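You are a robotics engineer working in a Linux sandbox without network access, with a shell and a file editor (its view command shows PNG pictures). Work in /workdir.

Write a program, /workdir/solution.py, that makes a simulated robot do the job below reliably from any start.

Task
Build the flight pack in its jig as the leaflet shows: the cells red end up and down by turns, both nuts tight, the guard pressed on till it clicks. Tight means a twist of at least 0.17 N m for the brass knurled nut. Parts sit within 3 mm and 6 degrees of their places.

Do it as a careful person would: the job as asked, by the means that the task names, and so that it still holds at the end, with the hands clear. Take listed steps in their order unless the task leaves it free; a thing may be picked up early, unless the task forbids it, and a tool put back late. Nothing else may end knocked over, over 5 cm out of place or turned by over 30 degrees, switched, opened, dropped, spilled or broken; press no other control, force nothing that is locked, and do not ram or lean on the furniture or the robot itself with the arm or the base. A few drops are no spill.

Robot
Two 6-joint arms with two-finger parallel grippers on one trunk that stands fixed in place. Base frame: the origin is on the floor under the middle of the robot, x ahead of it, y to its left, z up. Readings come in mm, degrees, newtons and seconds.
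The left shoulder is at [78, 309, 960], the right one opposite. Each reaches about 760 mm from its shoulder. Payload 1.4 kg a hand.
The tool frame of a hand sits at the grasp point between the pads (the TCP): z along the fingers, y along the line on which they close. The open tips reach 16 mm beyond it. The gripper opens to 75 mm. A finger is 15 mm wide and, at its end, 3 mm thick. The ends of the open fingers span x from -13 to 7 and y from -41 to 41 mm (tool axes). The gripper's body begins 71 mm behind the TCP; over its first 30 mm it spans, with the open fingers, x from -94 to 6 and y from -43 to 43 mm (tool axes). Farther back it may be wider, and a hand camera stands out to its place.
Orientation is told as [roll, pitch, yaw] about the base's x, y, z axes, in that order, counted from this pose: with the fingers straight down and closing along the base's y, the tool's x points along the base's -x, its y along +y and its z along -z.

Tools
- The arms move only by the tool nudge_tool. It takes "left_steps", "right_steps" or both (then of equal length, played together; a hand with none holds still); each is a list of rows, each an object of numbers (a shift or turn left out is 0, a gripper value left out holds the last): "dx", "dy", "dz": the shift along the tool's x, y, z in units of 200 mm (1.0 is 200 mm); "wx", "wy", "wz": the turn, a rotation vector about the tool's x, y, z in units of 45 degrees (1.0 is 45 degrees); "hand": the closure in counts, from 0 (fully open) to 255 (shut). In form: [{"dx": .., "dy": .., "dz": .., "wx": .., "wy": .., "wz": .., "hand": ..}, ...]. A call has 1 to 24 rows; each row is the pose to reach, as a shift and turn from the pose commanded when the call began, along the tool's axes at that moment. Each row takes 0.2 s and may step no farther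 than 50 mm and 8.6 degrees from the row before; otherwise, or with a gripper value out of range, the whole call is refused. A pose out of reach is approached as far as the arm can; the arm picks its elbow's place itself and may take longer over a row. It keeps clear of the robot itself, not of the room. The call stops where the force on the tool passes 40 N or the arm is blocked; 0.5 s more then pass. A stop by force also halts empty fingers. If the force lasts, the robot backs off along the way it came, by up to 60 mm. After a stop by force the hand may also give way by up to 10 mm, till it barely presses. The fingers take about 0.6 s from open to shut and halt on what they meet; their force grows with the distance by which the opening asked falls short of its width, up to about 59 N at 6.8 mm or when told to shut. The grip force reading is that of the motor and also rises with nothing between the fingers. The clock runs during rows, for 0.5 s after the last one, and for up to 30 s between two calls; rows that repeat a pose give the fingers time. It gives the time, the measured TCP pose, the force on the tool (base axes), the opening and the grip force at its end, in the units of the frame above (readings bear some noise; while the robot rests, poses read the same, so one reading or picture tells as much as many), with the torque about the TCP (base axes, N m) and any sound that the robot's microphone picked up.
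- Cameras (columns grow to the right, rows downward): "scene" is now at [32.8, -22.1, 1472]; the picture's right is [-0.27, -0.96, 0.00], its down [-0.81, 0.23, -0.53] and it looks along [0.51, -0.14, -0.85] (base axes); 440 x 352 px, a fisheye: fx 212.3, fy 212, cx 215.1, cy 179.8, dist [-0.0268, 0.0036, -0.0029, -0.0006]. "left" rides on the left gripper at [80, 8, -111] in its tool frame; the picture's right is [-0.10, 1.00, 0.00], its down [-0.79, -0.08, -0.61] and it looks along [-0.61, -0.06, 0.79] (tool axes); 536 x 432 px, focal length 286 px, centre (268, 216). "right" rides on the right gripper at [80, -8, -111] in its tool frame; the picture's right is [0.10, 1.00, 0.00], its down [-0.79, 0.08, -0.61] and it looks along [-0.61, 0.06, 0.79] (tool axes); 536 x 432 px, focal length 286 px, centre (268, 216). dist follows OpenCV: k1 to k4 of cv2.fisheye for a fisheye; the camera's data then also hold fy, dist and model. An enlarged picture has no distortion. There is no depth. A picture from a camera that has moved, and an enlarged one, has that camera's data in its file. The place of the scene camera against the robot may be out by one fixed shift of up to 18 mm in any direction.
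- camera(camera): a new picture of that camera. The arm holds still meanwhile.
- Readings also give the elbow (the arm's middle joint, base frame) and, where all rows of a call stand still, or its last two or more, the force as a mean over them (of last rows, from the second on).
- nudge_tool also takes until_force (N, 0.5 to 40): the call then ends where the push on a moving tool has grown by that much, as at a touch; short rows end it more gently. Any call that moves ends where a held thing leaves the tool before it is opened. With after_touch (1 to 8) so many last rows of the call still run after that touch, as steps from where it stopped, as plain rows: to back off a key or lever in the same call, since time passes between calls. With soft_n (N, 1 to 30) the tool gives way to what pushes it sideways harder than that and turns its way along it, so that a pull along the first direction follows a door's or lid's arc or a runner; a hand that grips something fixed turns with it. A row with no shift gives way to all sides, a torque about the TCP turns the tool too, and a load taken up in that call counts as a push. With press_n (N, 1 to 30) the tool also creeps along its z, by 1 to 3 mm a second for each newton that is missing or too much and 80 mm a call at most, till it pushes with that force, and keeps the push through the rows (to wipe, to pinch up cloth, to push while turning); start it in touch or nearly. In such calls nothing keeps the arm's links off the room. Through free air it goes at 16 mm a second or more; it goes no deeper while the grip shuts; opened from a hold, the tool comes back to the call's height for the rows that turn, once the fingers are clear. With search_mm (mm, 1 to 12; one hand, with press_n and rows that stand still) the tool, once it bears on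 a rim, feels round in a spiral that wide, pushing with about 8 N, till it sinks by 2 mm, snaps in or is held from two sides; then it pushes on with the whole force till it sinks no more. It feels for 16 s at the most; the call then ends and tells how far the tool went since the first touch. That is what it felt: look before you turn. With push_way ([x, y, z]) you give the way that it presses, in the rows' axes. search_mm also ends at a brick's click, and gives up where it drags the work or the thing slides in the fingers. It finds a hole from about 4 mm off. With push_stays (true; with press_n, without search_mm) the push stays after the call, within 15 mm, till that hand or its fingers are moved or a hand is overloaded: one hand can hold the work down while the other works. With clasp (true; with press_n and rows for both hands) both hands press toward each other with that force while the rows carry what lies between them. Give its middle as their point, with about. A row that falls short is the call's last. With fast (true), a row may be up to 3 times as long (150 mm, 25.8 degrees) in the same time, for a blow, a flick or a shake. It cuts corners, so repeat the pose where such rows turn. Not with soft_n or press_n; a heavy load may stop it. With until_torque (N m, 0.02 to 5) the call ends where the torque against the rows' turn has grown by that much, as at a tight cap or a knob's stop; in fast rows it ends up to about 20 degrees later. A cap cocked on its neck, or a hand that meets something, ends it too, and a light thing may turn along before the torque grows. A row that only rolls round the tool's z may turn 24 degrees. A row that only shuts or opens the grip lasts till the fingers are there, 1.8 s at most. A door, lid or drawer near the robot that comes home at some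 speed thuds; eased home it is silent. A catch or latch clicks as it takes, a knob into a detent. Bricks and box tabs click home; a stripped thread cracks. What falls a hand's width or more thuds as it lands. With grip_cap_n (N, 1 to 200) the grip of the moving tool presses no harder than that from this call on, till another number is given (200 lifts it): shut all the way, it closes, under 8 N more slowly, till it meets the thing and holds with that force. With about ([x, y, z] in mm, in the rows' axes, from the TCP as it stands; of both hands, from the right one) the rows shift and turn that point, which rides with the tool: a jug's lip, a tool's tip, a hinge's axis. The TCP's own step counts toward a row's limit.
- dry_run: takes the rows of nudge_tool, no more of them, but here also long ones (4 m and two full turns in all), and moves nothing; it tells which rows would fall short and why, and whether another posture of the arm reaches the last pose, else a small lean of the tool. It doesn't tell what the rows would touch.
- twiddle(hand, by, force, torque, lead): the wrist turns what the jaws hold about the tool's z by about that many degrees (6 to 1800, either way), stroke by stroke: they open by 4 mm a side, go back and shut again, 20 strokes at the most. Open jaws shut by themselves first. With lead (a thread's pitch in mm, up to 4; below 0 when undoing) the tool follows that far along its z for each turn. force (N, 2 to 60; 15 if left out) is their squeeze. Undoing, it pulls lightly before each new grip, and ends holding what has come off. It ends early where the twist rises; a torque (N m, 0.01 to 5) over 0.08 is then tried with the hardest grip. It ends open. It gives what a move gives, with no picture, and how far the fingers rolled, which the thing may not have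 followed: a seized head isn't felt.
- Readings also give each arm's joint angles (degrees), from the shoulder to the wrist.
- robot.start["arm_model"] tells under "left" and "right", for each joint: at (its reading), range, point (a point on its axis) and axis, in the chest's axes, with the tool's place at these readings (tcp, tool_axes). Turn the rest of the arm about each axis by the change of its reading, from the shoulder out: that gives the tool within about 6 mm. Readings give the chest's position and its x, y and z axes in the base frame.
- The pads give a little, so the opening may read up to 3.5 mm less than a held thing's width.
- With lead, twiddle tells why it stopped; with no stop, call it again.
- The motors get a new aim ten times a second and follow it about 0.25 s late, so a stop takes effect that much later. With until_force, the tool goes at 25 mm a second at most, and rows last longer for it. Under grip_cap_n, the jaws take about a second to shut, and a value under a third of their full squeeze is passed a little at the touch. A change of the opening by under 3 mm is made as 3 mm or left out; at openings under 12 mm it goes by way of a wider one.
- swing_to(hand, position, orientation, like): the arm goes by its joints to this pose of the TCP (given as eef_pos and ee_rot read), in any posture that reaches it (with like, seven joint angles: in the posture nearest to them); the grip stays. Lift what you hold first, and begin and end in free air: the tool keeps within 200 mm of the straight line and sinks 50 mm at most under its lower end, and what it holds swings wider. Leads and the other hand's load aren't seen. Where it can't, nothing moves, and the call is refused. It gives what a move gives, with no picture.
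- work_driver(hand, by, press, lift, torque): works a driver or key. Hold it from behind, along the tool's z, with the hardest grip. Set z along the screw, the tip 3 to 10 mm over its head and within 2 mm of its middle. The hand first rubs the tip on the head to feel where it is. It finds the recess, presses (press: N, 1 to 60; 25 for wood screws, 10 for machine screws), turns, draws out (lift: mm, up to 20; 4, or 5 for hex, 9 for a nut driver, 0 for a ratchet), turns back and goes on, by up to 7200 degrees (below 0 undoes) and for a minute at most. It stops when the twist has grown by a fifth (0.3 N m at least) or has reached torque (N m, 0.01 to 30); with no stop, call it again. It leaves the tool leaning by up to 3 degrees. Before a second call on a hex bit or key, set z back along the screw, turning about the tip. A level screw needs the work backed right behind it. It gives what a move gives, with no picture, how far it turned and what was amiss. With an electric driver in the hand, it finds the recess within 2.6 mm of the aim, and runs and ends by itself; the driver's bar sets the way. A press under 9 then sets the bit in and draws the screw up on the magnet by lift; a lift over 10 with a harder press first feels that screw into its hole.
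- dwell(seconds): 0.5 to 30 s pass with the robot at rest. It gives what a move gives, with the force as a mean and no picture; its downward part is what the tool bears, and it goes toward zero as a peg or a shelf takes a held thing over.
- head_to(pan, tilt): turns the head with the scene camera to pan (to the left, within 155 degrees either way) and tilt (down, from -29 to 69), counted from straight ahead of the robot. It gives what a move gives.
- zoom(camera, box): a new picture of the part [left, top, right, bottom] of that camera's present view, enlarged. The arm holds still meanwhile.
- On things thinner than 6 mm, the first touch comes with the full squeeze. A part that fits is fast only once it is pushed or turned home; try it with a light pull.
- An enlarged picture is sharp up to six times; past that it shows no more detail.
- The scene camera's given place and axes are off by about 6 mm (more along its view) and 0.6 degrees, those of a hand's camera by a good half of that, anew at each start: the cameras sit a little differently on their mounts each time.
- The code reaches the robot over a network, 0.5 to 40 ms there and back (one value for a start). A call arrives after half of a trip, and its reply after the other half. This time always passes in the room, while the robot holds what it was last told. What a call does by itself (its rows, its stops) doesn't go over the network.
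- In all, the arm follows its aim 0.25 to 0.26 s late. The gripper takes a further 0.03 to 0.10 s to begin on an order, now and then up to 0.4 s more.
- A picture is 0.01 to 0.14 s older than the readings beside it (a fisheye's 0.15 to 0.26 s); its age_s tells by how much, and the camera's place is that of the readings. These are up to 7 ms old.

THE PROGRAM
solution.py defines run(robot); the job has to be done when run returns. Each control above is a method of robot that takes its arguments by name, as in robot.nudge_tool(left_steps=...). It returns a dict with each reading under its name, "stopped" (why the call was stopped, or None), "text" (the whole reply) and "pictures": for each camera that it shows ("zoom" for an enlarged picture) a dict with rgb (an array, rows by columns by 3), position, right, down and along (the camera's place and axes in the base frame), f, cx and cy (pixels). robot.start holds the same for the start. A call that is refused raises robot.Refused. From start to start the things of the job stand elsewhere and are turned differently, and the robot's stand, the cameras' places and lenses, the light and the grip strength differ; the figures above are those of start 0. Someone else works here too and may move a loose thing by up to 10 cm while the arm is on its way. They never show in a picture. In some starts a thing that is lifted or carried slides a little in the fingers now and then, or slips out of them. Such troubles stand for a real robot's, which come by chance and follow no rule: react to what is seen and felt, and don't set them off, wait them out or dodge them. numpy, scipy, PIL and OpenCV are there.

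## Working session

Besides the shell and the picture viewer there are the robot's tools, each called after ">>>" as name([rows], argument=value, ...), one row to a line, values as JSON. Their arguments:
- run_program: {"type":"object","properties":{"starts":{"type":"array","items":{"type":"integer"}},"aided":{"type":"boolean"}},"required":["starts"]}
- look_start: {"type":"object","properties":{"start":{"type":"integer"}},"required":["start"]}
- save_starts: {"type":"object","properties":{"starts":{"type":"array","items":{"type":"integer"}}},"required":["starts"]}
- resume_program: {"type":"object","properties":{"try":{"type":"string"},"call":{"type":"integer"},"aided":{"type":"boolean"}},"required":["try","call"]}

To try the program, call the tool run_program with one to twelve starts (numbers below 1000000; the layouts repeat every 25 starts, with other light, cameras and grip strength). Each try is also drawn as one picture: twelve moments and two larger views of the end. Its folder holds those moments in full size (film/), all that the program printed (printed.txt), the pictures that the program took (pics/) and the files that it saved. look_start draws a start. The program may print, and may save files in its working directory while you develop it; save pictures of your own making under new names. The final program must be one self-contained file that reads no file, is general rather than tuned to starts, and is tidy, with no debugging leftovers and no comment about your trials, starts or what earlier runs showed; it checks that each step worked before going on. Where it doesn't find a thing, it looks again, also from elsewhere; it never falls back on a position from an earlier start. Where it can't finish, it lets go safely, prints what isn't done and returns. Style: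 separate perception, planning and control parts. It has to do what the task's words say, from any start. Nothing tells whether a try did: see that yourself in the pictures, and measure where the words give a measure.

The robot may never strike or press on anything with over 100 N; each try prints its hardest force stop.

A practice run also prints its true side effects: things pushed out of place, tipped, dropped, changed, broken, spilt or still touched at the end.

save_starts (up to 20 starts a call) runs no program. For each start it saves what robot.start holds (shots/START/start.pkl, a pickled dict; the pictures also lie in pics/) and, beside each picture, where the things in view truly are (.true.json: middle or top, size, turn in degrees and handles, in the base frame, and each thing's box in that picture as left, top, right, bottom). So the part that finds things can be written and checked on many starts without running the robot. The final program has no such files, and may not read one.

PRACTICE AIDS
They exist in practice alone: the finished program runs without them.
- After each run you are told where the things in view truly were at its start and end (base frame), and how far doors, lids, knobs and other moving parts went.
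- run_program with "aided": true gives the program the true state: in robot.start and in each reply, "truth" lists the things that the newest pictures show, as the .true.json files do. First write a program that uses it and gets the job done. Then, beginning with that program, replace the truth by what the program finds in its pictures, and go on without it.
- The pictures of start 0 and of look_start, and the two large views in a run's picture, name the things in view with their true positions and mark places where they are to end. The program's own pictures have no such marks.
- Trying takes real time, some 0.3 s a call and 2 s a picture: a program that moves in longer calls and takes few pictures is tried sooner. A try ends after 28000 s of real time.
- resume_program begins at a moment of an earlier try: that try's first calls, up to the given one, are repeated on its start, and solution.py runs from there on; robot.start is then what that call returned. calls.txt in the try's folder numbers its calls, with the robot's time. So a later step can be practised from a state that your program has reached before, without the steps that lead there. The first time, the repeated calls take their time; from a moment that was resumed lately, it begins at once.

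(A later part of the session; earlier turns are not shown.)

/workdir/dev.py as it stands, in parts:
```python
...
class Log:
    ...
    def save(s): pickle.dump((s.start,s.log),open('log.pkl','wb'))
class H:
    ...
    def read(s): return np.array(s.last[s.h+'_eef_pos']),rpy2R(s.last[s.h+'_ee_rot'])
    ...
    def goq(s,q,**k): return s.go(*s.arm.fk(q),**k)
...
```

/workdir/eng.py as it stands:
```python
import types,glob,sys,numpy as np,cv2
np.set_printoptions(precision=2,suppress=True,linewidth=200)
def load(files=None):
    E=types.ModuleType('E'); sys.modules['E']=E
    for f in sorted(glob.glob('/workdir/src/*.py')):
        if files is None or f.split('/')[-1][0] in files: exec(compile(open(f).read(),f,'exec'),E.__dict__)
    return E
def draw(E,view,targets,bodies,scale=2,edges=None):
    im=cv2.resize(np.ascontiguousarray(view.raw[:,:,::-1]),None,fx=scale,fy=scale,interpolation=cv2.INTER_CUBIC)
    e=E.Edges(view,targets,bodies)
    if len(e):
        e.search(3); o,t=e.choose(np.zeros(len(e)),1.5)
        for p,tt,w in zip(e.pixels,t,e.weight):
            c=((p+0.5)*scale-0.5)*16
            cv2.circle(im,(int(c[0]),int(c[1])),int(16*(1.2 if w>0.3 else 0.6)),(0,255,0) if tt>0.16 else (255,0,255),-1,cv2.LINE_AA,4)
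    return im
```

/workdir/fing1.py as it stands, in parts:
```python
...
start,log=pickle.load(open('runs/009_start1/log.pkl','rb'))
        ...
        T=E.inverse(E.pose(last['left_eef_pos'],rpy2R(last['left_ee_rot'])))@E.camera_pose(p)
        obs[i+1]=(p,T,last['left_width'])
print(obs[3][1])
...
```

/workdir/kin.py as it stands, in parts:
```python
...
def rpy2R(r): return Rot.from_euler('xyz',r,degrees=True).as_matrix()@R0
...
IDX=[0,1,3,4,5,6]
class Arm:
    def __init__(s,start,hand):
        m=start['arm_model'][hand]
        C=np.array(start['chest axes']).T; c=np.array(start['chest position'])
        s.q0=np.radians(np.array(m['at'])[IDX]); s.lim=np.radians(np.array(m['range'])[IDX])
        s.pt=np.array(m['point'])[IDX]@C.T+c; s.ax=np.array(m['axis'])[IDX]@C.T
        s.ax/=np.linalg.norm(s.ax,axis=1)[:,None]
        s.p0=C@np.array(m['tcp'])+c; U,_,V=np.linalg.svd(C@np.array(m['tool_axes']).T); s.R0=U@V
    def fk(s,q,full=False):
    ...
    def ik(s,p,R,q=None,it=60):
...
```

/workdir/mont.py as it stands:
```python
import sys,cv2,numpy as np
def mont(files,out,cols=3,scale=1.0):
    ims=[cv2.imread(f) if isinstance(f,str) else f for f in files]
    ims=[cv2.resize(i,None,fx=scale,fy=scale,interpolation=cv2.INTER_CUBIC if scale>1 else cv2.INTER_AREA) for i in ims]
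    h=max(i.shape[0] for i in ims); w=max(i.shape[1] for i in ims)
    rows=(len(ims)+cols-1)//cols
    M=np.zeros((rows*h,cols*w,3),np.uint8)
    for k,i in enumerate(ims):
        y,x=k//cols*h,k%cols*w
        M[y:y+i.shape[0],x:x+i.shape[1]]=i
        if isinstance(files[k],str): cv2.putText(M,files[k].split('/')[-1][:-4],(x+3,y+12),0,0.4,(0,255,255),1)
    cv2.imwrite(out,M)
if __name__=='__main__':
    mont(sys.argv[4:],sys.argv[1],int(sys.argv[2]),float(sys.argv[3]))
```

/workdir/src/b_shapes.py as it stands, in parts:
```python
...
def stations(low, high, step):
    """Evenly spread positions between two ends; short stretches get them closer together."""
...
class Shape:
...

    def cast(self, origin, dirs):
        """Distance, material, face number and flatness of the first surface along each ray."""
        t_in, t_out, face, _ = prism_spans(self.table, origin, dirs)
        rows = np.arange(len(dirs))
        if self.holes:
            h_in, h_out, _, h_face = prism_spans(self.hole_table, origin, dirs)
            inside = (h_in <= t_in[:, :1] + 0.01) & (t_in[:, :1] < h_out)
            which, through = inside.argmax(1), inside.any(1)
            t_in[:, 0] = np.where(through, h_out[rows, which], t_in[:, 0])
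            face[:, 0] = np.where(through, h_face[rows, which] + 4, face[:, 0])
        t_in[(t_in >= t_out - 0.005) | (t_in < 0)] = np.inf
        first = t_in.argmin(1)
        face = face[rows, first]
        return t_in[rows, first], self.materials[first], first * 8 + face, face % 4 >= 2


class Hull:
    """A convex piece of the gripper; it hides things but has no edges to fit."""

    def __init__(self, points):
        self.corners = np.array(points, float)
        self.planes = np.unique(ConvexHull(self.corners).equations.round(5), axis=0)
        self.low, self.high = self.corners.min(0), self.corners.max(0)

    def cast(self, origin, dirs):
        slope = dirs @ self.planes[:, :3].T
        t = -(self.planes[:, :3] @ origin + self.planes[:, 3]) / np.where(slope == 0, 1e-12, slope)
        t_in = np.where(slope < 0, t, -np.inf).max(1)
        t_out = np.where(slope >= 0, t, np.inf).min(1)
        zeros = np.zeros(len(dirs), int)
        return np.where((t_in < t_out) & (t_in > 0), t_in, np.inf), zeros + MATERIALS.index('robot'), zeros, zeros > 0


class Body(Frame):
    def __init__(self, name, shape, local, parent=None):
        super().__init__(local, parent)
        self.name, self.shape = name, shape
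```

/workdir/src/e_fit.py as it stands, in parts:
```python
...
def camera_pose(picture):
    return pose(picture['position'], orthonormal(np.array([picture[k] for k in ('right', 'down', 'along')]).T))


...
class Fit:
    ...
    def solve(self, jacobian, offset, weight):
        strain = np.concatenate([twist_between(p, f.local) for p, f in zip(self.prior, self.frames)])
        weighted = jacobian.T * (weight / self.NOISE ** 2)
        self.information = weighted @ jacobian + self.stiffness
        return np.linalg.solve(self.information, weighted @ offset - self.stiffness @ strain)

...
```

```bash
cd /workdir; head -16 runs/009_start1/calls.txt | tr '\n' ';'; sed -i "s/obs\[i+1\]=(p,T,last\['left_width'\])/obs[[3,4,5,6,8,9,12,13,15,16,*range(100,200)][len(obs)]]=(p,T,last['left_width'])/" fing1.py; python3 fing1.py; python3 - <<'EOF'
import eng,pickle,numpy as np
from kin import rpy2R
E=eng.load('abce')
for s in range(8):
    d=pickle.load(open(f'shots/{s}/start.pkl','rb'))
    o=[]
    for h in('left','right'):
        T=E.inverse(E.pose(d[h+'_eef_pos'],rpy2R(d[h+'_ee_rot'])))@E.camera_pose(d['pictures'][h]); o+=[T[:3,3],T[:3,2].round(3),d['pictures'][h]['f']]
    print(*o)
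EOF
```

```text
1 2.1 s nudge_tool;2 3.4 s nudge_tool;3 3.4 s camera;4 3.4 s zoom;5 3.5 s zoom;6 3.5 s zoom;7 5.0 s nudge_tool;8 5.0 s camera;9 5.0 s zoom;10 6.5 s nudge_tool;11 6.5 s camera;12 6.5 s zoom;13 8.0 s nudge_tool;14 8.0 s camera;15 8.0 s zoom;16 9.8 s nudge_tool;[[  -0.1    -0.79   -0.61   79.91]
 [   1.     -0.08   -0.06    9.03]
 [  -0.     -0.61    0.79 -111.21]
 [   0.      0.      0.      1.  ]]
tip_in [ 4.5   1.93 20.31] [-5. -1. -7.  1.  6.  2.]
tip_out [ 6.96  3.17 16.51] [ -8.   2. -13.   1. -11.   0.   2.  -2.]
in_kink [-14.07   5.09  31.07] [-1. -1. -2.  3. -5. -4.  2. -2.]
out_kink [ 5.79  8.67 -9.44] [-12.   3. -19.   1. -16.   0.   4.  -2.]
out2 [ 14.42  20.84 -56.65] [ -1. -12.  -2.  -3.  -2. -15.   1.  20.]
out3 [ 10.4   21.76 -63.91] [-1.  2. -1. -1.  2.  1.]
out4 [  7.28  24.11 -71.74] [ 0.  4. -0. -4.]
front_in [ 13.47   0.56 -59.3 ] [-4.  1. -7.  1. -2. -0.]
slide [  9.96 -32.99 -66.99] [-0.  2.  1. -4. -0.  2.]
-1 [-11.44 -37.5    8.61]
-1 [-23.32 -37.5   -9.34]
-1 [-35.42 -37.5  -24.83]
-1 [-48.11 -37.5  -43.48]
1 [-8.99 37.5  -3.79]
1 [-21.2   37.5  -18.42]
1 [-30.99  37.5  -33.43]
[  80.95    8.46 -111.17] [-0.61 -0.06  0.79] 286.3 [  80.71   -7.53 -109.88] [-0.61  0.06  0.79] 286.3
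[  80.65    9.25 -111.12] [-0.61 -0.06  0.79] 286.3 [  80.47   -6.97 -109.61] [-0.61  0.06  0.79] 286.3
[  79.94    8.54 -111.01] [-0.61 -0.06  0.79] 286.3 [  79.93   -7.87 -109.67] [-0.61  0.06  0.79] 286.3
[  80.94    8.85 -111.3 ] [-0.61 -0.06  0.79] 286.3 [  80.67   -7.15 -109.84] [-0.61  0.06  0.79] 286.3
[  79.32    8.13 -111.13] [-0.61 -0.06  0.79] 286.3 [  79.45   -7.93 -110.  ] [-0.61  0.06  0.79] 286.3
[  80.93    6.89 -111.63] [-0.61 -0.06  0.79] 286.3 [  80.85   -8.21 -109.45] [-0.61  0.06  0.79] 286.3
[  80.84    8.47 -111.31] [-0.61 -0.06  0.79] 286.3 [  80.97   -7.24 -109.73] [-0.61  0.06  0.79] 286.3
[  79.43    8.5  -111.38] [-0.61 -0.06  0.79] 286.3 [  79.76   -7.55 -109.53] [-0.61  0.06  0.79] 286.3
```

```bash
cd /workdir; python3 - <<'EOF'
import eng,pickle,numpy as np
from kin import *
E=eng.load('abce')
start,log=pickle.load(open('runs/008_start1/log.pkl','rb'))
A={h:Arm(start,h) for h in('left','right')}
for i,(n,k,r) in enumerate(log):
    if 'left_eef_pos' in r: last=r
    if n=='camera':
        h=k['camera']; C=E.camera_pose(r['pictures'][h])
        T=E.inverse(E.pose(last[h+'_eef_pos'],rpy2R(last[h+'_ee_rot'])))@C
        T2=E.inverse(E.pose(*A[h].fk(np.radians(np.array(last[h+'_joint angles'])[IDX]))))@C
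        print(h,T[:3,3],E.rotvec(T[:3,:3])/E.DEG,'|',T2[:3,3],E.rotvec(T2[:3,:3])/E.DEG,r['pictures'][h]['age_s'])
EOF
```

```text
right [  80.57   -6.93 -109.71] [-30.49 -27.64  81.2 ] | [  80.76   -6.94 -109.37] [-30.47 -27.55  81.25] 0.035
right [  81.45   -7.15 -109.42] [-30.5  -27.74  81.18] | [  81.46   -7.04 -109.56] [-30.52 -27.79  81.12] 0.039
right [  80.53   -7.26 -109.59] [-30.53 -27.72  81.23] | [  80.54   -7.23 -109.51] [-30.55 -27.68  81.16] 0.032
right [  81.5    -7.11 -109.62] [-30.51 -27.76  81.15] | [  81.29   -7.36 -109.75] [-30.47 -27.8   81.19] 0.03
right [  80.79   -7.33 -109.25] [-30.58 -27.77  81.21] | [  81.28   -7.29 -109.23] [-30.54 -27.69  81.21] 0.023
right [  80.08   -6.95 -109.57] [-30.55 -27.73  81.22] | [  79.7    -7.13 -109.46] [-30.62 -27.7   81.24] 0.031
right [  80.35   -7.27 -109.38] [-30.51 -27.73  81.22] | [  80.5    -7.22 -109.45] [-30.58 -27.66  81.22] 0.024
left [  80.75    9.21 -111.74] [-28.28 -31.35  91.89] | [  80.43    9.25 -111.99] [-28.43 -31.35  91.86] 0.042
left [  81.29    8.63 -111.55] [-28.38 -31.37  91.79] | [  80.88    8.67 -111.7 ] [-28.35 -31.39  91.87] 0.049
left [  80.6     9.07 -111.58] [-28.41 -31.32  91.83] | [  80.03    9.02 -111.54] [-28.48 -31.37  91.89] 0.033
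left [  81.37    8.52 -111.82] [-28.27 -31.37  91.82] | [  80.8     8.71 -111.71] [-28.41 -31.37  91.81] 0.031
```

```bash
cd /workdir; python3 - <<'EOF'
s=open('src/b_shapes.py').read()
a=s.index('class Hull:'); b=s.index('    def cast(self, origin, dirs):\n        slope')
s=s[:a]+'''class Hull:
    """A convex piece of the gripper; its edges are those of its silhouette."""

    def __init__(self, points, step=1.5):
        self.corners = np.array(points, float)
        hull = ConvexHull(self.corners)
        self.planes = np.unique(hull.equations.round(5), axis=0)
        self.low, self.high = self.corners.min(0), self.corners.max(0)
        rows = []
        for i, j in itertools.combinations(range(len(points)), 2):
            faces = [k for k, face in enumerate(hull.simplices) if i in face and j in face]
            if len(faces) == 2:
                a, b = self.corners[[i, j]]
                rows += [np.r_[a + unit(b - a) * s, unit(b - a), hull.equations[faces].ravel()]
                         for s in stations(0, np.linalg.norm(b - a), step)]
        self.points, self.tangents, self.face_a, self.face_b = np.split(np.array(rows), [3, 6, 10], axis=1)

    def edges(self, eye):
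        return self.points, self.tangents, (self.face_a @ np.r_[eye, 1]) * (self.face_b @ np.r_[eye, 1]) < 0

'''+s[b:]
open('src/b_shapes.py','w').write(s)
EOF
cat > fing2.py <<'EOF'
import eng,pickle,numpy as np,cv2
from kin import rpy2R
from mont import mont
from scipy.optimize import least_squares
E=eng.load('abce')
# silhouette chains, (x,t,z): outer front edge and inner back edge
names=['tipf','tipo','ok','o2','tipb','b1','b2']
X=np.array([[5,0,16],[5,2,16],[6,7.5,-9],[11,21,-57],[-5,0,16],[-20,0,-9],[-45,0,-40]],float)
segs=[(0,1),(1,2),(2,3),(0,4),(4,5),(5,6)]
data=[]
def add(p,last,h,key):
    T=E.inverse(E.pose(last[h+'_eef_pos'],rpy2R(last[h+'_ee_rot'])))@E.camera_pose(p)
    data.append([p,T,last[h+'_width'],key])
start,log=pickle.load(open('runs/009_start1/log.pkl','rb'))
for n,k,r in log[:20]:
    if 'left_eef_pos' in r: last=r
    for c,p in r['pictures'].items(): add(p,last,'left',(1,'left'))
for s in range(20):
    d=pickle.load(open(f'shots/{s}/start.pkl','rb'))
    for h in('left','right'):
        if (s,h)!=(1,'left'): add(d['pictures'][h],d,h,(s,h))
keys=sorted({d[3] for d in data}); C=np.zeros((len(keys),6))
def pts(X,w):
    P=[];T=[];S=[]
    for sg in(-1,1):
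        Y=X*[1,sg,1]+[0,sg*w/2,0]
        for k,(i,j) in enumerate(segs):
            if w<30 and k>=3: continue
            a=np.linspace(0.12,0.88,10) if k else np.array([.5,.5])
            P.append(Y[i]+a[:,None]*(Y[j]-Y[i])); T.append(np.tile(Y[j]-Y[i],(len(a),1))); S+= [sg*(1 if k<3 else -1)]*len(a)
    return np.vstack(P),E.unit(np.vstack(T)),np.array(S)
def pr(d,c,P):
    p,T=d[0],d[1]; l=E.apply(E.inverse(E.nudged(T,c)),P); return np.array([p['cx'],p['cy']])-.5+p['f']*l[:,:2]/l[:,2:]
mask=np.ones_like(X,bool); mask[[0,4,5,6],1]=False; mask[0]=False; mask[[1,4],2]=False; mask[[3,5,6],2]=False
def mk(v):
    Y=X.copy(); Y[mask]=v; Y[0,0]=Y[1,0]; return Y
v=X[mask].copy(); v0=v.copy()
for reach in(9,7,4,3,2,2):
    M=[]
    for d in data:
        P,T,S=pts(mk(v),d[2]); c=C[keys.index(d[3])]; u=pr(d,c,P); n=E.unit(pr(d,c,P+T*.1)-u)[:,::-1]*(1,-1)*-S[:,None]
        R=reach*max(1,d[0]['f']/286/1.5)
        st=np.arange(-R,R+.01,.25); g=cv2.GaussianBlur(d[0]['rgb'].astype(np.float32).mean(2),(0,0),0.7)
        L=lambda o:cv2.remap(g,(u[:,None]+n[:,None]*(st[:,None]+o)).astype(np.float32),None,cv2.INTER_CUBIC)
        gr=(L(.75)-L(-.75))*(L(-2.5)<70); k=gr.argmax(1); ok=(gr.max(1)>20)&(u>4).all(1)&(u<[530,426]).all(1)
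        M.append((u+n*st[k][:,None],n,ok))
    def f(z):
        v=z[:len(v0)]; C=z[len(v0):].reshape(-1,6); Y=mk(v)
        r=[(((pr(d,C[keys.index(d[3])],pts(Y,d[2])[0])-m)*n).sum(1)*ok)/max(1,d[0]['f']/286/2) for d,(m,n,ok) in zip(data,M)]
        return np.concatenate(r+[(v-v0)/10,(C/E.spread(2,.35)).ravel()*.5])
    z=np.r_[v,C.ravel()]
    for it in range(3):
        r=f(z); J=np.array([(f(z+np.eye(len(z))[i]*1e-4)-r)/1e-4 for i in range(len(z))]).T if it==0 else J
        w=1/(1+(r/(reach/4))**2); w[-len(z):]=1
        z=z-np.linalg.solve((J.T*w)@J,(J.T*w)@r)
    v=z[:len(v0)]; C=z[len(v0):].reshape(-1,6); print(reach,np.median(np.abs(r[r!=0])))
print(mk(v)); print(C[:,:3].std(0),C[:,3:].std(0)/E.DEG, C[:,:3].mean(0)); print(C[:,:3][:8])
ims=[]
for d in [data[i] for i in(0,2,3,5,9,16)]:
    im=d[0]['rgb'][:,:,::-1].copy()
    for u in pr(d,C[keys.index(d[3])],pts(mk(v),d[2])[0]): cv2.circle(im,(int(u[0]*16),int(u[1]*16)),18,(0,255,0),-1,cv2.LINE_AA,4)
    ims.append(im)
mont(ims,'/tmp/m.png',3)
EOF
time python3 fing2.py
```

```text
9 0.9212186235296134
7 0.5515708885469117
4 0.5051013049036306
3 0.44707158252231183
2 0.4237886841006198
2 0.34458715602800355
[[  5.74   0.    16.  ]
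 [  5.74   2.91  16.  ]
 [  3.8   -0.29   1.95]
 [ 30.86  -1.61 -57.  ]
 [ -6.62   0.    16.  ]
 [-37.51   0.    -9.  ]
 [-52.28   0.   -40.  ]]
[2.31 2.89 4.  ] [0.22 0.26 0.19] [ 0.07 -0.8   1.12]
[[ -1.3   -3.36   0.19]
 [  0.46   1.74   8.16]
 [ -5.61  -2.2  -12.45]
 [  0.69   0.78   0.07]
 [  2.21  -1.97  -0.7 ]
 [ -0.03   0.    -0.01]
 [  0.62  -2.08   0.99]
 [ -0.67  -1.23  -0.26]]
real	0m19.644s
user	0m20.554s
sys	0m0.140s
```

View /tmp/m.png

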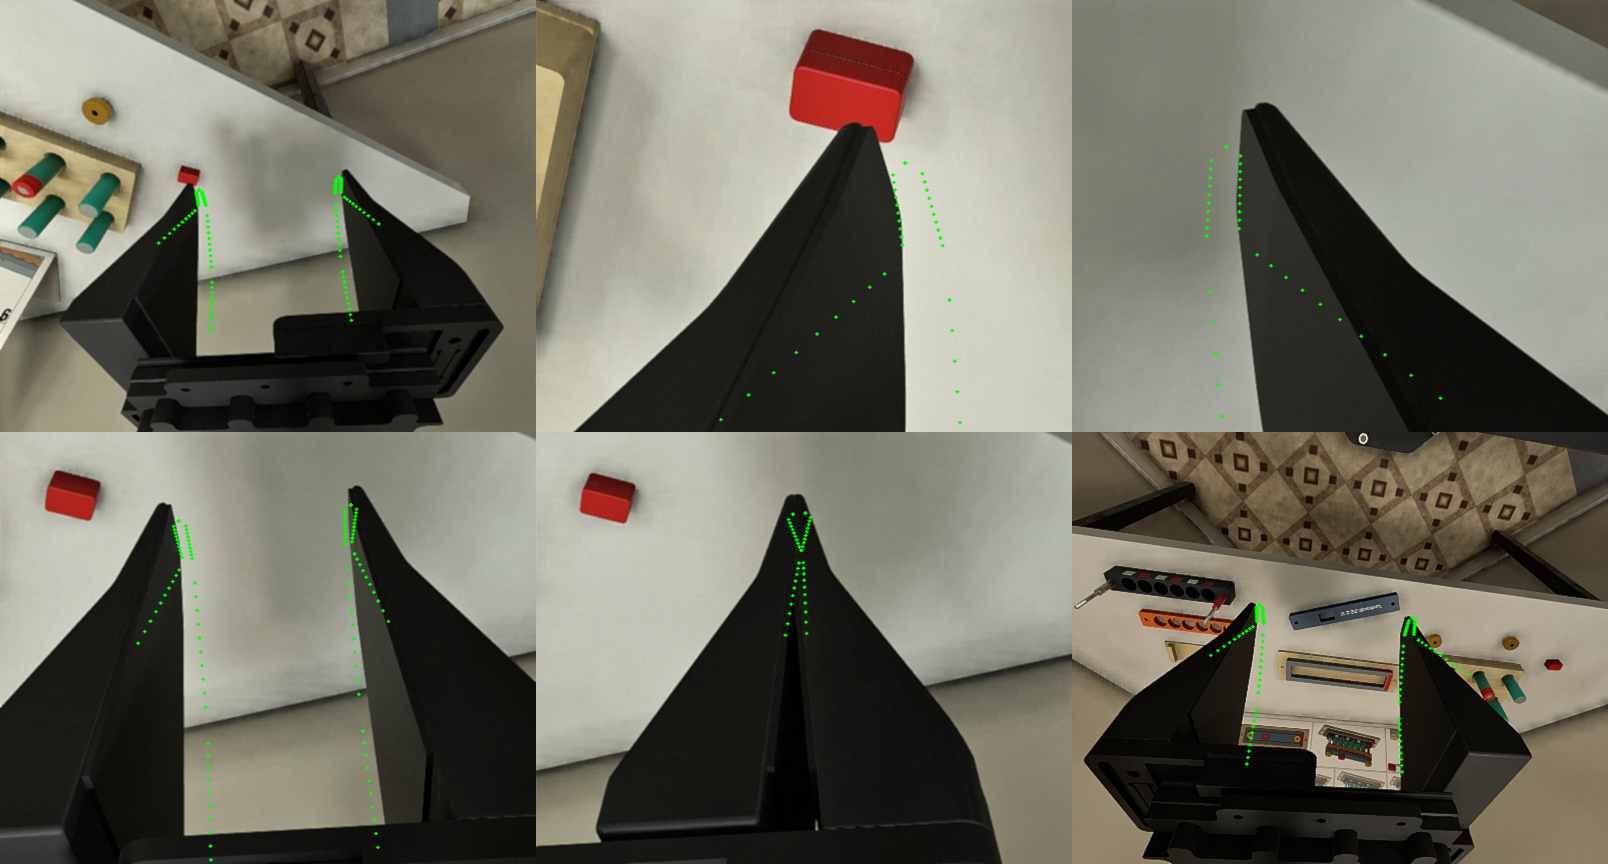

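```bash
cd /workdir; sed -i 's/(1,-1)\*-S\[:,None\]/(1,-1)*S[:,None]/' fing2.py; python3 fing2.py
```

```text
9 0.29254348442523587
7 0.2092150979993324
4 0.21321210728580456
3 0.224794323461065
2 0.22552823081537757
2 0.22927550901424204
[[  6.2    0.    16.  ]
 [  6.2    2.68  16.  ]
 [  7.82   6.42 -12.84]
 [  9.07  23.49 -57.  ]
 [ -5.78   0.    16.  ]
 [-24.45   0.    -9.  ]
 [-43.84   0.   -40.  ]]
[2.17 2.16 4.59] [0.22 0.18 0.24] [-0.06 -0.51  0.66]
[[-1.54  1.35  8.93]
 [-2.12 -2.42  8.07]
 [-1.2   0.26  2.81]
 [ 3.61  1.09  1.66]
 [ 0.09  2.75  2.3 ]
 [-0.17 -3.16 -1.23]
 [-1.59 -0.83  3.49]
 [ 2.15  0.5   7.26]]
```

View /tmp/m.png

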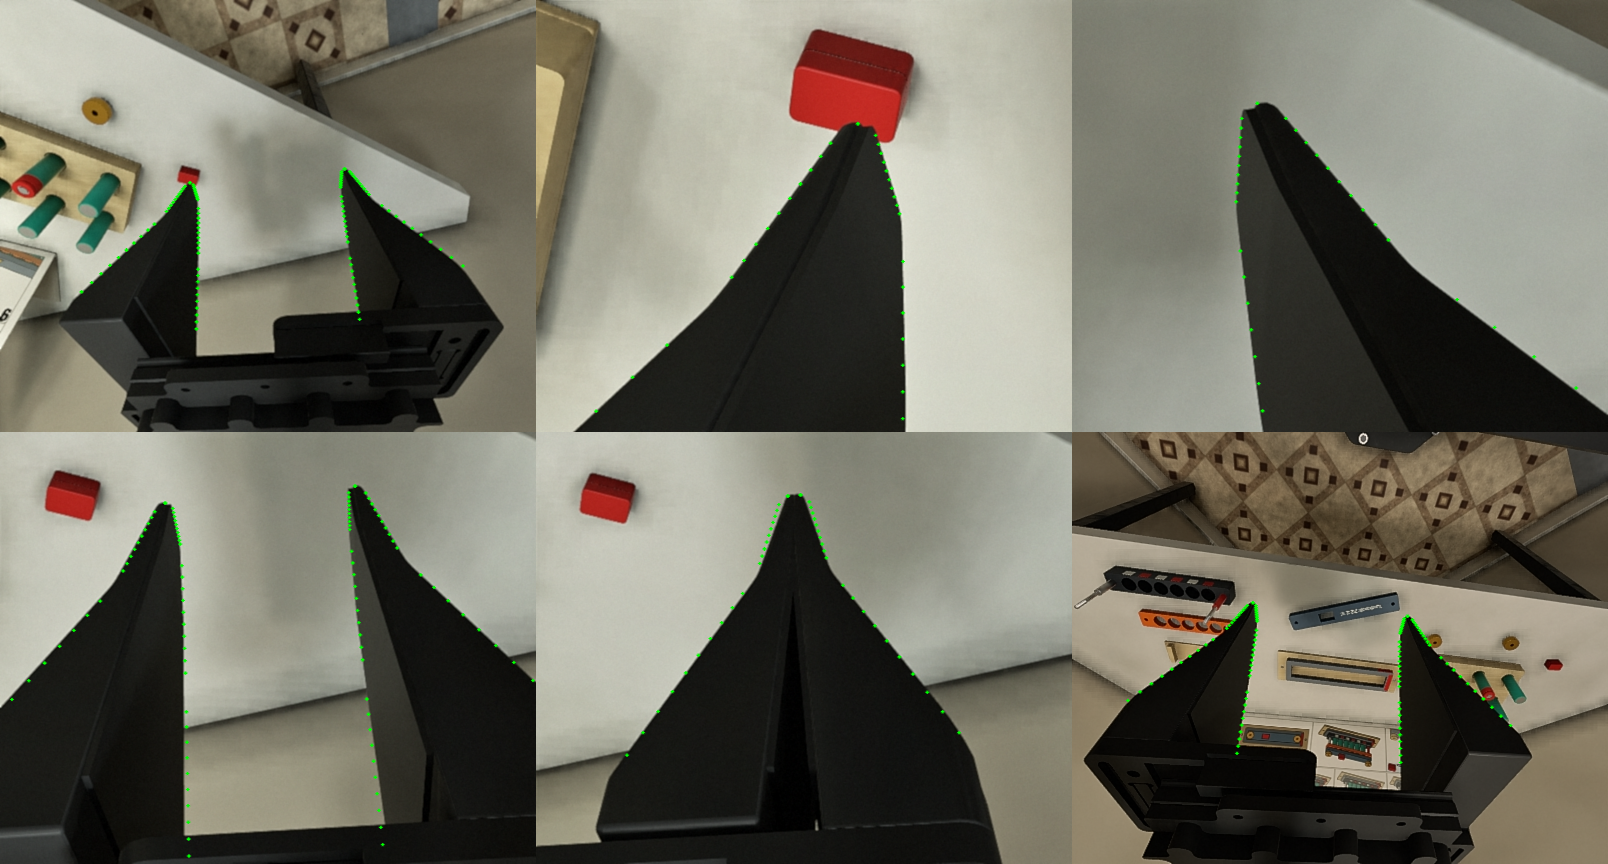

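```bash
cd /workdir
cat > src/h_kin.py <<'EOF'
# ======================================================================================
# Planning
# ======================================================================================

MOVING_JOINTS = [0, 1, 3, 4, 5, 6]


def skew(v):
    return np.array([[0, -v[2], v[1]], [v[2], 0, -v[0]], [-v[1], v[0], 0]])


class Kinematics:
    """Forward and inverse kinematics of one arm, in the terms of its readings."""

    def __init__(self, start, side):
        model = start['arm_model'][side]
        chest = pose(start['chest position'], orthonormal(np.array(start['chest axes']).T))
        self.zero = np.array(model['at'])[MOVING_JOINTS] * DEG
        self.limits = np.array(model['range'])[MOVING_JOINTS] * DEG
        self.points = apply(chest, np.array(model['point'])[MOVING_JOINTS])
        self.axes = unit(np.array(model['axis'])[MOVING_JOINTS] @ chest[:3, :3].T)
        self.tool = chest @ pose(model['tcp'], orthonormal(np.array(model['tool_axes']).T))
        tool, points, axes = self.chain(np.array([0, 0, 90, 90, 90, 0]) * DEG)
        self.base = points[0]
        self.signs = np.sign([axes[0, 2], axes[4, 0], axes[5, 2]])
        wrist = np.r_[points[5, :2], points[4, 2]]
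        self.wrist = apply(inverse(tool), wrist)
        self.shoulder = np.array([points[1, 0] - self.base[0], points[1, 2]])
        self.upper = points[2, 2] - points[1, 2]
        fore = points[3] - points[2]
        self.fore, self.fore_angle = np.hypot(fore[0], fore[2]), np.arctan2(fore[0], fore[2])
        self.link = points[3, 2] - wrist[2]

    def chain(self, q):
        t, points, axes = np.eye(4), [], []
        for point, axis, angle in zip(self.points, self.axes, q - self.zero):
            points.append(apply(t, point))
            axes.append(t[:3, :3] @ axis)
            k = skew(axis)
            turn = np.eye(3) + np.sin(angle) * k + (1 - np.cos(angle)) * k @ k
            t = t @ pose(point - turn @ point, turn)
        return t @ self.tool, np.array(points), np.array(axes)

    def forward(self, q):
        return self.chain(q)[0]

    def jacobian(self, q):
        """Shift and turn of the tool along the base axes for each joint."""
        tool, points, axes = self.chain(q)
        return np.vstack([np.cross(axes, tool[:3, 3] - points).T, axes.T])

    def solve(self, tools):
        """Joint angles for one or many tool poses, and the angle left to the nearest limit."""
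        axes = tools[..., :3, :3]
        wrist = tools[..., :3, 3] + axes @ self.wrist
        dx, dy = wrist[..., 0] - self.base[0], wrist[..., 1] - self.base[1]
        swing = np.arctan2(dy, dx)
        m = axes @ FINGERS_DOWN
        c, s = np.cos(swing)[..., None], np.sin(swing)[..., None]
        row0, row1 = c * m[..., 0, :] + s * m[..., 1, :], c * m[..., 1, :] - s * m[..., 0, :]
        pitch = np.arctan2(row0[..., 2], m[..., 2, 2])
        side = np.arcsin(np.clip(-row1[..., 2], -1, 1))
        roll = np.arctan2(row1[..., 0], row1[..., 1])
        r = np.hypot(dx, dy) + self.link * np.sin(pitch) - self.shoulder[0]
        z = wrist[..., 2] + self.link * np.cos(pitch) - self.shoulder[1]
        cosine = (r * r + z * z - self.upper ** 2 - self.fore ** 2) / (2 * self.upper * self.fore)
        bend = np.arccos(np.clip(cosine, -1, 1))
        q2 = np.arctan2(r, z) - np.arctan2(self.fore * np.sin(bend), self.upper + self.fore * np.cos(bend))
        q3 = bend - self.fore_angle + np.pi / 2
        q = np.stack([self.signs[0] * swing, q2, q3, pitch + np.pi - q2 - q3, np.pi / 2 + self.signs[1] * side,
                      self.signs[2] * roll], -1)
        room = np.minimum(q - self.limits[:, 0], self.limits[:, 1] - q).min(-1)
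        return q, np.minimum(room, np.where(cosine < 1, (bend - 14 * DEG) / 2, 1 - cosine - 7 * DEG))

    def exact(self, tool):
        q = self.solve(tool)[0]
        for _ in range(2):
            at = self.forward(q)
            miss = np.r_[tool[:3, 3] - at[:3, 3], 200 * rotvec(tool[:3, :3] @ at[:3, :3].T)]
            j = self.jacobian(q) * np.repeat([1, 200], 3)[:, None]
            q = q + np.linalg.solve(j.T @ j + 20 * np.eye(6), j.T @ miss)
        return q


EOF
python3 - <<'EOF'
import eng,pickle,numpy as np
E=eng.load('abceh')
d=pickle.load(open('shots/3/start.pkl','rb'))
rs=np.random.RandomState(0)
for h in('left','right'):
    K=E.Kinematics(d,h); print(K.wrist,K.upper,K.fore,K.link,K.signs)
    for i in range(3):
        q=np.array([rs.uniform(-50,50),rs.uniform(0,70),rs.uniform(40,100),rs.uniform(0,80),rs.uniform(50,130),rs.uniform(-100,100)])*E.DEG
        T=K.forward(q); print((K.solve(T)[0]-q)/E.DEG,K.solve(T)[1]/E.DEG,(K.exact(T)-q)/E.DEG)
EOF
cat > solution.py <<'EOF'
import sys,time; sys.path.insert(0,'/workdir')
from dev import *
np.set_printoptions(precision=2,suppress=True,linewidth=200)
def run(robot):
    robot=Log(robot)
    h=H(robot,'right')
    h.swing([480,-150,900],[0,-15,20])
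    qc=h.arm.ik(h.p,h.R)[0]
    h.goq(qc,hold=5)
    for d in [3,3,2,1,0,-1,-1.2,-1.4,-1.6,-1.8,-2,-2,0,1,1.1,1.2,1.3,1.4,1.5,1.6]:
        r=h.goq(qc+np.radians(d),hold=5)
        print(d,r['time_s'],d-np.degrees(h.q()-qc),r['right_mean force'])
    for k in range(4):
        h.goq(qc+np.radians(-2 if k%2 else 3))
        for i in range(4):
            r=h.goq(qc+np.radians(-2 if k%2 else 3)); print('t',r['time_s'],(-2 if k%2 else 3)-np.degrees(h.q()-qc))
    robot.save()
EOF
```

```text
[ -43.98    0.06 -166.33] 264.03293257795224 252.2492956560708 73.9957970081557 [-1.  1.  1.]
[-0.01 -0.   -0.    0.    0.   -0.  ] 24.202572972467078 [-0.  0. -0.  0. -0. -0.]
[-0.01 -0.01  0.   -0.    0.   -0.01] 35.03115498418666 [-0. -0.  0. -0. -0. -0.]
[-0.    0.01 -0.02  0.01 -0.    0.  ] 8.23949025116183 [-0.  0. -0.  0. -0. -0.]
[ -43.95   -0.02 -166.31] 264.0169215006291 252.22100769747487 73.97602059156998 [ 1. -1. -1.]
[-0.    0.   -0.01  0.01  0.   -0.  ] 24.05303764040292 [ 0.  0. -0.  0.  0. -0.]
[-0.    0.01 -0.02  0.02 -0.   -0.  ] 10.418644558478686 [-0.  0. -0.  0. -0.  0.]
[-0.    0.   -0.02  0.03 -0.   -0.01] 19.804675141732933 [-0.  0. -0.  0. -0. -0.]
```

>>> run_program(starts=[1])

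```text
start 1: the program ran to its end; ended at 53 s after 42 calls; force stops 0; side effects: none; picture: runs/010_start1/film.png
truly, at the start (base frame, mm): cell shell middle [388.0, -329.0, 786.0], turned -90.0 degrees; lithium cell middle [478.0, 164.0, 776.0], turned -90.0 degrees; lithium cell middle [478.0, 216.0, 776.0], turned -90.0 degrees; lithium cell middle [534.0, 113.0, 776.0], turned -90.0 degrees; lithium cell middle [534.0, 216.0, 776.0], turned -90.0 degrees; lithium cell middle [478.0, 112.0, 776.0], turned -90.0 degrees; orange spacer frame middle [456.0, -311.0, 745.0], turned -90.0 degrees; green contact board middle [623.0, -288.0, 750.0], turned -31.0 degrees; blue pack cover middle [398.0, -81.0, 745.0], turned -68.0 degrees; brass knurled nut middle [428.0, 72.0, 746.0], turned 86.0 degrees; brass knurled nut middle [413.0, 194.0, 746.0], turned -107.0 degrees; red connector guard middle [446.0, 288.0, 747.0], turned -82.0 degrees
truly, at the end (base frame, mm): cell shell middle [388.0, -329.0, 786.0], turned -90.0 degrees; lithium cell middle [478.0, 164.0, 776.0], turned -90.0 degrees; lithium cell middle [478.0, 216.0, 776.0], turned -90.0 degrees; lithium cell middle [534.0, 113.0, 776.0], turned -90.0 degrees; lithium cell middle [534.0, 216.0, 776.0], turned -90.0 degrees; lithium cell middle [478.0, 112.0, 776.0], turned -90.0 degrees; lithium cell middle [534.0, 164.0, 776.0], turned -90.0 degrees; orange spacer frame middle [456.0, -311.0, 745.0], turned -90.0 degrees; green contact board middle [623.0, -288.0, 750.0], turned -31.0 degrees; blue pack cover middle [398.0, -81.0, 745.0], turned -68.0 degrees; brass knurled nut middle [428.0, 72.0, 746.0], turned 86.0 degrees; brass knurled nut middle [413.0, 194.0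, 746.0], turned -107.0 degrees; flight pack leaflet middle [730.0, -52.0, 885.0], turned -88.0 degrees
3 4.7 [0.32 1.   0.15 0.66 0.52 0.55] [-0.3, -0.31, 0.76]
3 6.4 [0.33 1.03 0.09 0.7  0.52 0.56] [0.12, -0.26, 0.67]
2 8.1 [-0.35 -0.01 -0.78 -0.29 -0.37 -0.32] [-0.71, -0.16, -0.04]
1 9.8 [-0.3  -0.99 -0.35 -0.6  -0.63 -0.67] [-0.01, 0.31, -0.56]
0 11.5 [-0.34 -1.83 -0.86 -0.42 -0.77 -0.72] [0.02, 0.28, -1.12]
-1 13.2 [-0.45 -1.98 -0.08 -0.85 -0.56 -0.86] [0.26, 0.61, -1.04]
-1.2 14.9 [-0.62 -2.14  0.25 -1.01 -0.77 -0.74] [0.12, 0.45, -1.1]
-1.4 16.6 [-0.36 -1.97  0.01 -0.67 -0.49 -0.41] [1.2, 0.86, -0.83]
-1.6 18.3 [-0.49 -1.97 -0.1  -0.65 -0.66 -0.55] [1.02, 0.79, -0.9]
-1.8 20.0 [-0.37 -1.15 -0.3  -0.09 -0.42 -0.46] [2.04, 0.98, 0.09]
-2 21.7 [-0.47 -1.41 -0.34 -0.39 -0.58 -0.56] [1.77, 1.13, -0.37]
-2 23.4 [-0.45 -1.31 -0.46 -0.27 -0.57 -0.54] [1.91, 0.89, -0.32]
0 25.3 [ 0.25  0.6  -0.13  1.02  0.56  0.52] [1.72, 0.25, 0.45]
1 27.0 [ 0.24  1.51 -0.3   0.79  0.76  0.46] [0.22, -0.43, 0.88]
1.1 28.7 [ 0.3   1.64 -0.36  0.52  0.7   0.33] [-0.85, -0.75, 0.48]
1.2 30.4 [ 0.27  1.77 -0.35  0.68  0.5   0.39] [-0.11, -0.4, 0.56]
1.3 32.1 [ 0.36  1.33 -0.19  0.45  0.44  0.2 ] [-1.43, -0.86, 0.05]
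1.4 33.8 [ 0.32  1.42 -0.15  0.61  0.51  0.16] [0.0, -0.05, 0.59]
1.5 35.5 [0.33 1.44 0.01 0.63 0.43 0.36] [-0.38, -0.37, 0.83]
1.6 37.2 [0.35 1.25 0.05 0.79 0.52 0.38] [-0.64, -0.6, 0.64]
t 38.7 [-0.12  1.63 -0.37  0.65  0.48  0.31]
t 39.4 [-0.12  1.62 -0.38  0.67  0.48  0.31]
t 40.1 [-0.12  1.62 -0.38  0.67  0.48  0.31]
t 40.8 [-0.13  1.64 -0.44  0.7   0.48  0.31]
t 42.6 [ 0.03 -1.64  0.03 -0.93 -0.6  -0.27]
t 43.4 [ 0.02 -1.67  0.1  -0.97 -0.6  -0.28]
t 44.0 [ 0.02 -1.67  0.12 -0.99 -0.6  -0.28]
t 44.8 [ 0.02 -1.69  0.18 -1.03 -0.6  -0.28]
t 46.6 [0.58 1.35 0.02 0.57 0.86 0.91]
t 47.3 [ 0.58  1.37 -0.03  0.6   0.86  0.9 ]
t 48.0 [ 0.57  1.39 -0.07  0.62  0.86  0.9 ]
t 48.7 [ 0.57  1.39 -0.08  0.64  0.86  0.9 ]
t 50.5 [ 0.07 -1.38 -0.74 -0.53 -0.49 -0.23]
t 51.2 [ 0.07 -1.38 -0.72 -0.55 -0.49 -0.23]
t 51.9 [ 0.07 -1.4  -0.66 -0.58 -0.49 -0.23]
t 52.6 [ 0.08 -1.32 -0.78 -0.44 -0.49 -0.23]
```

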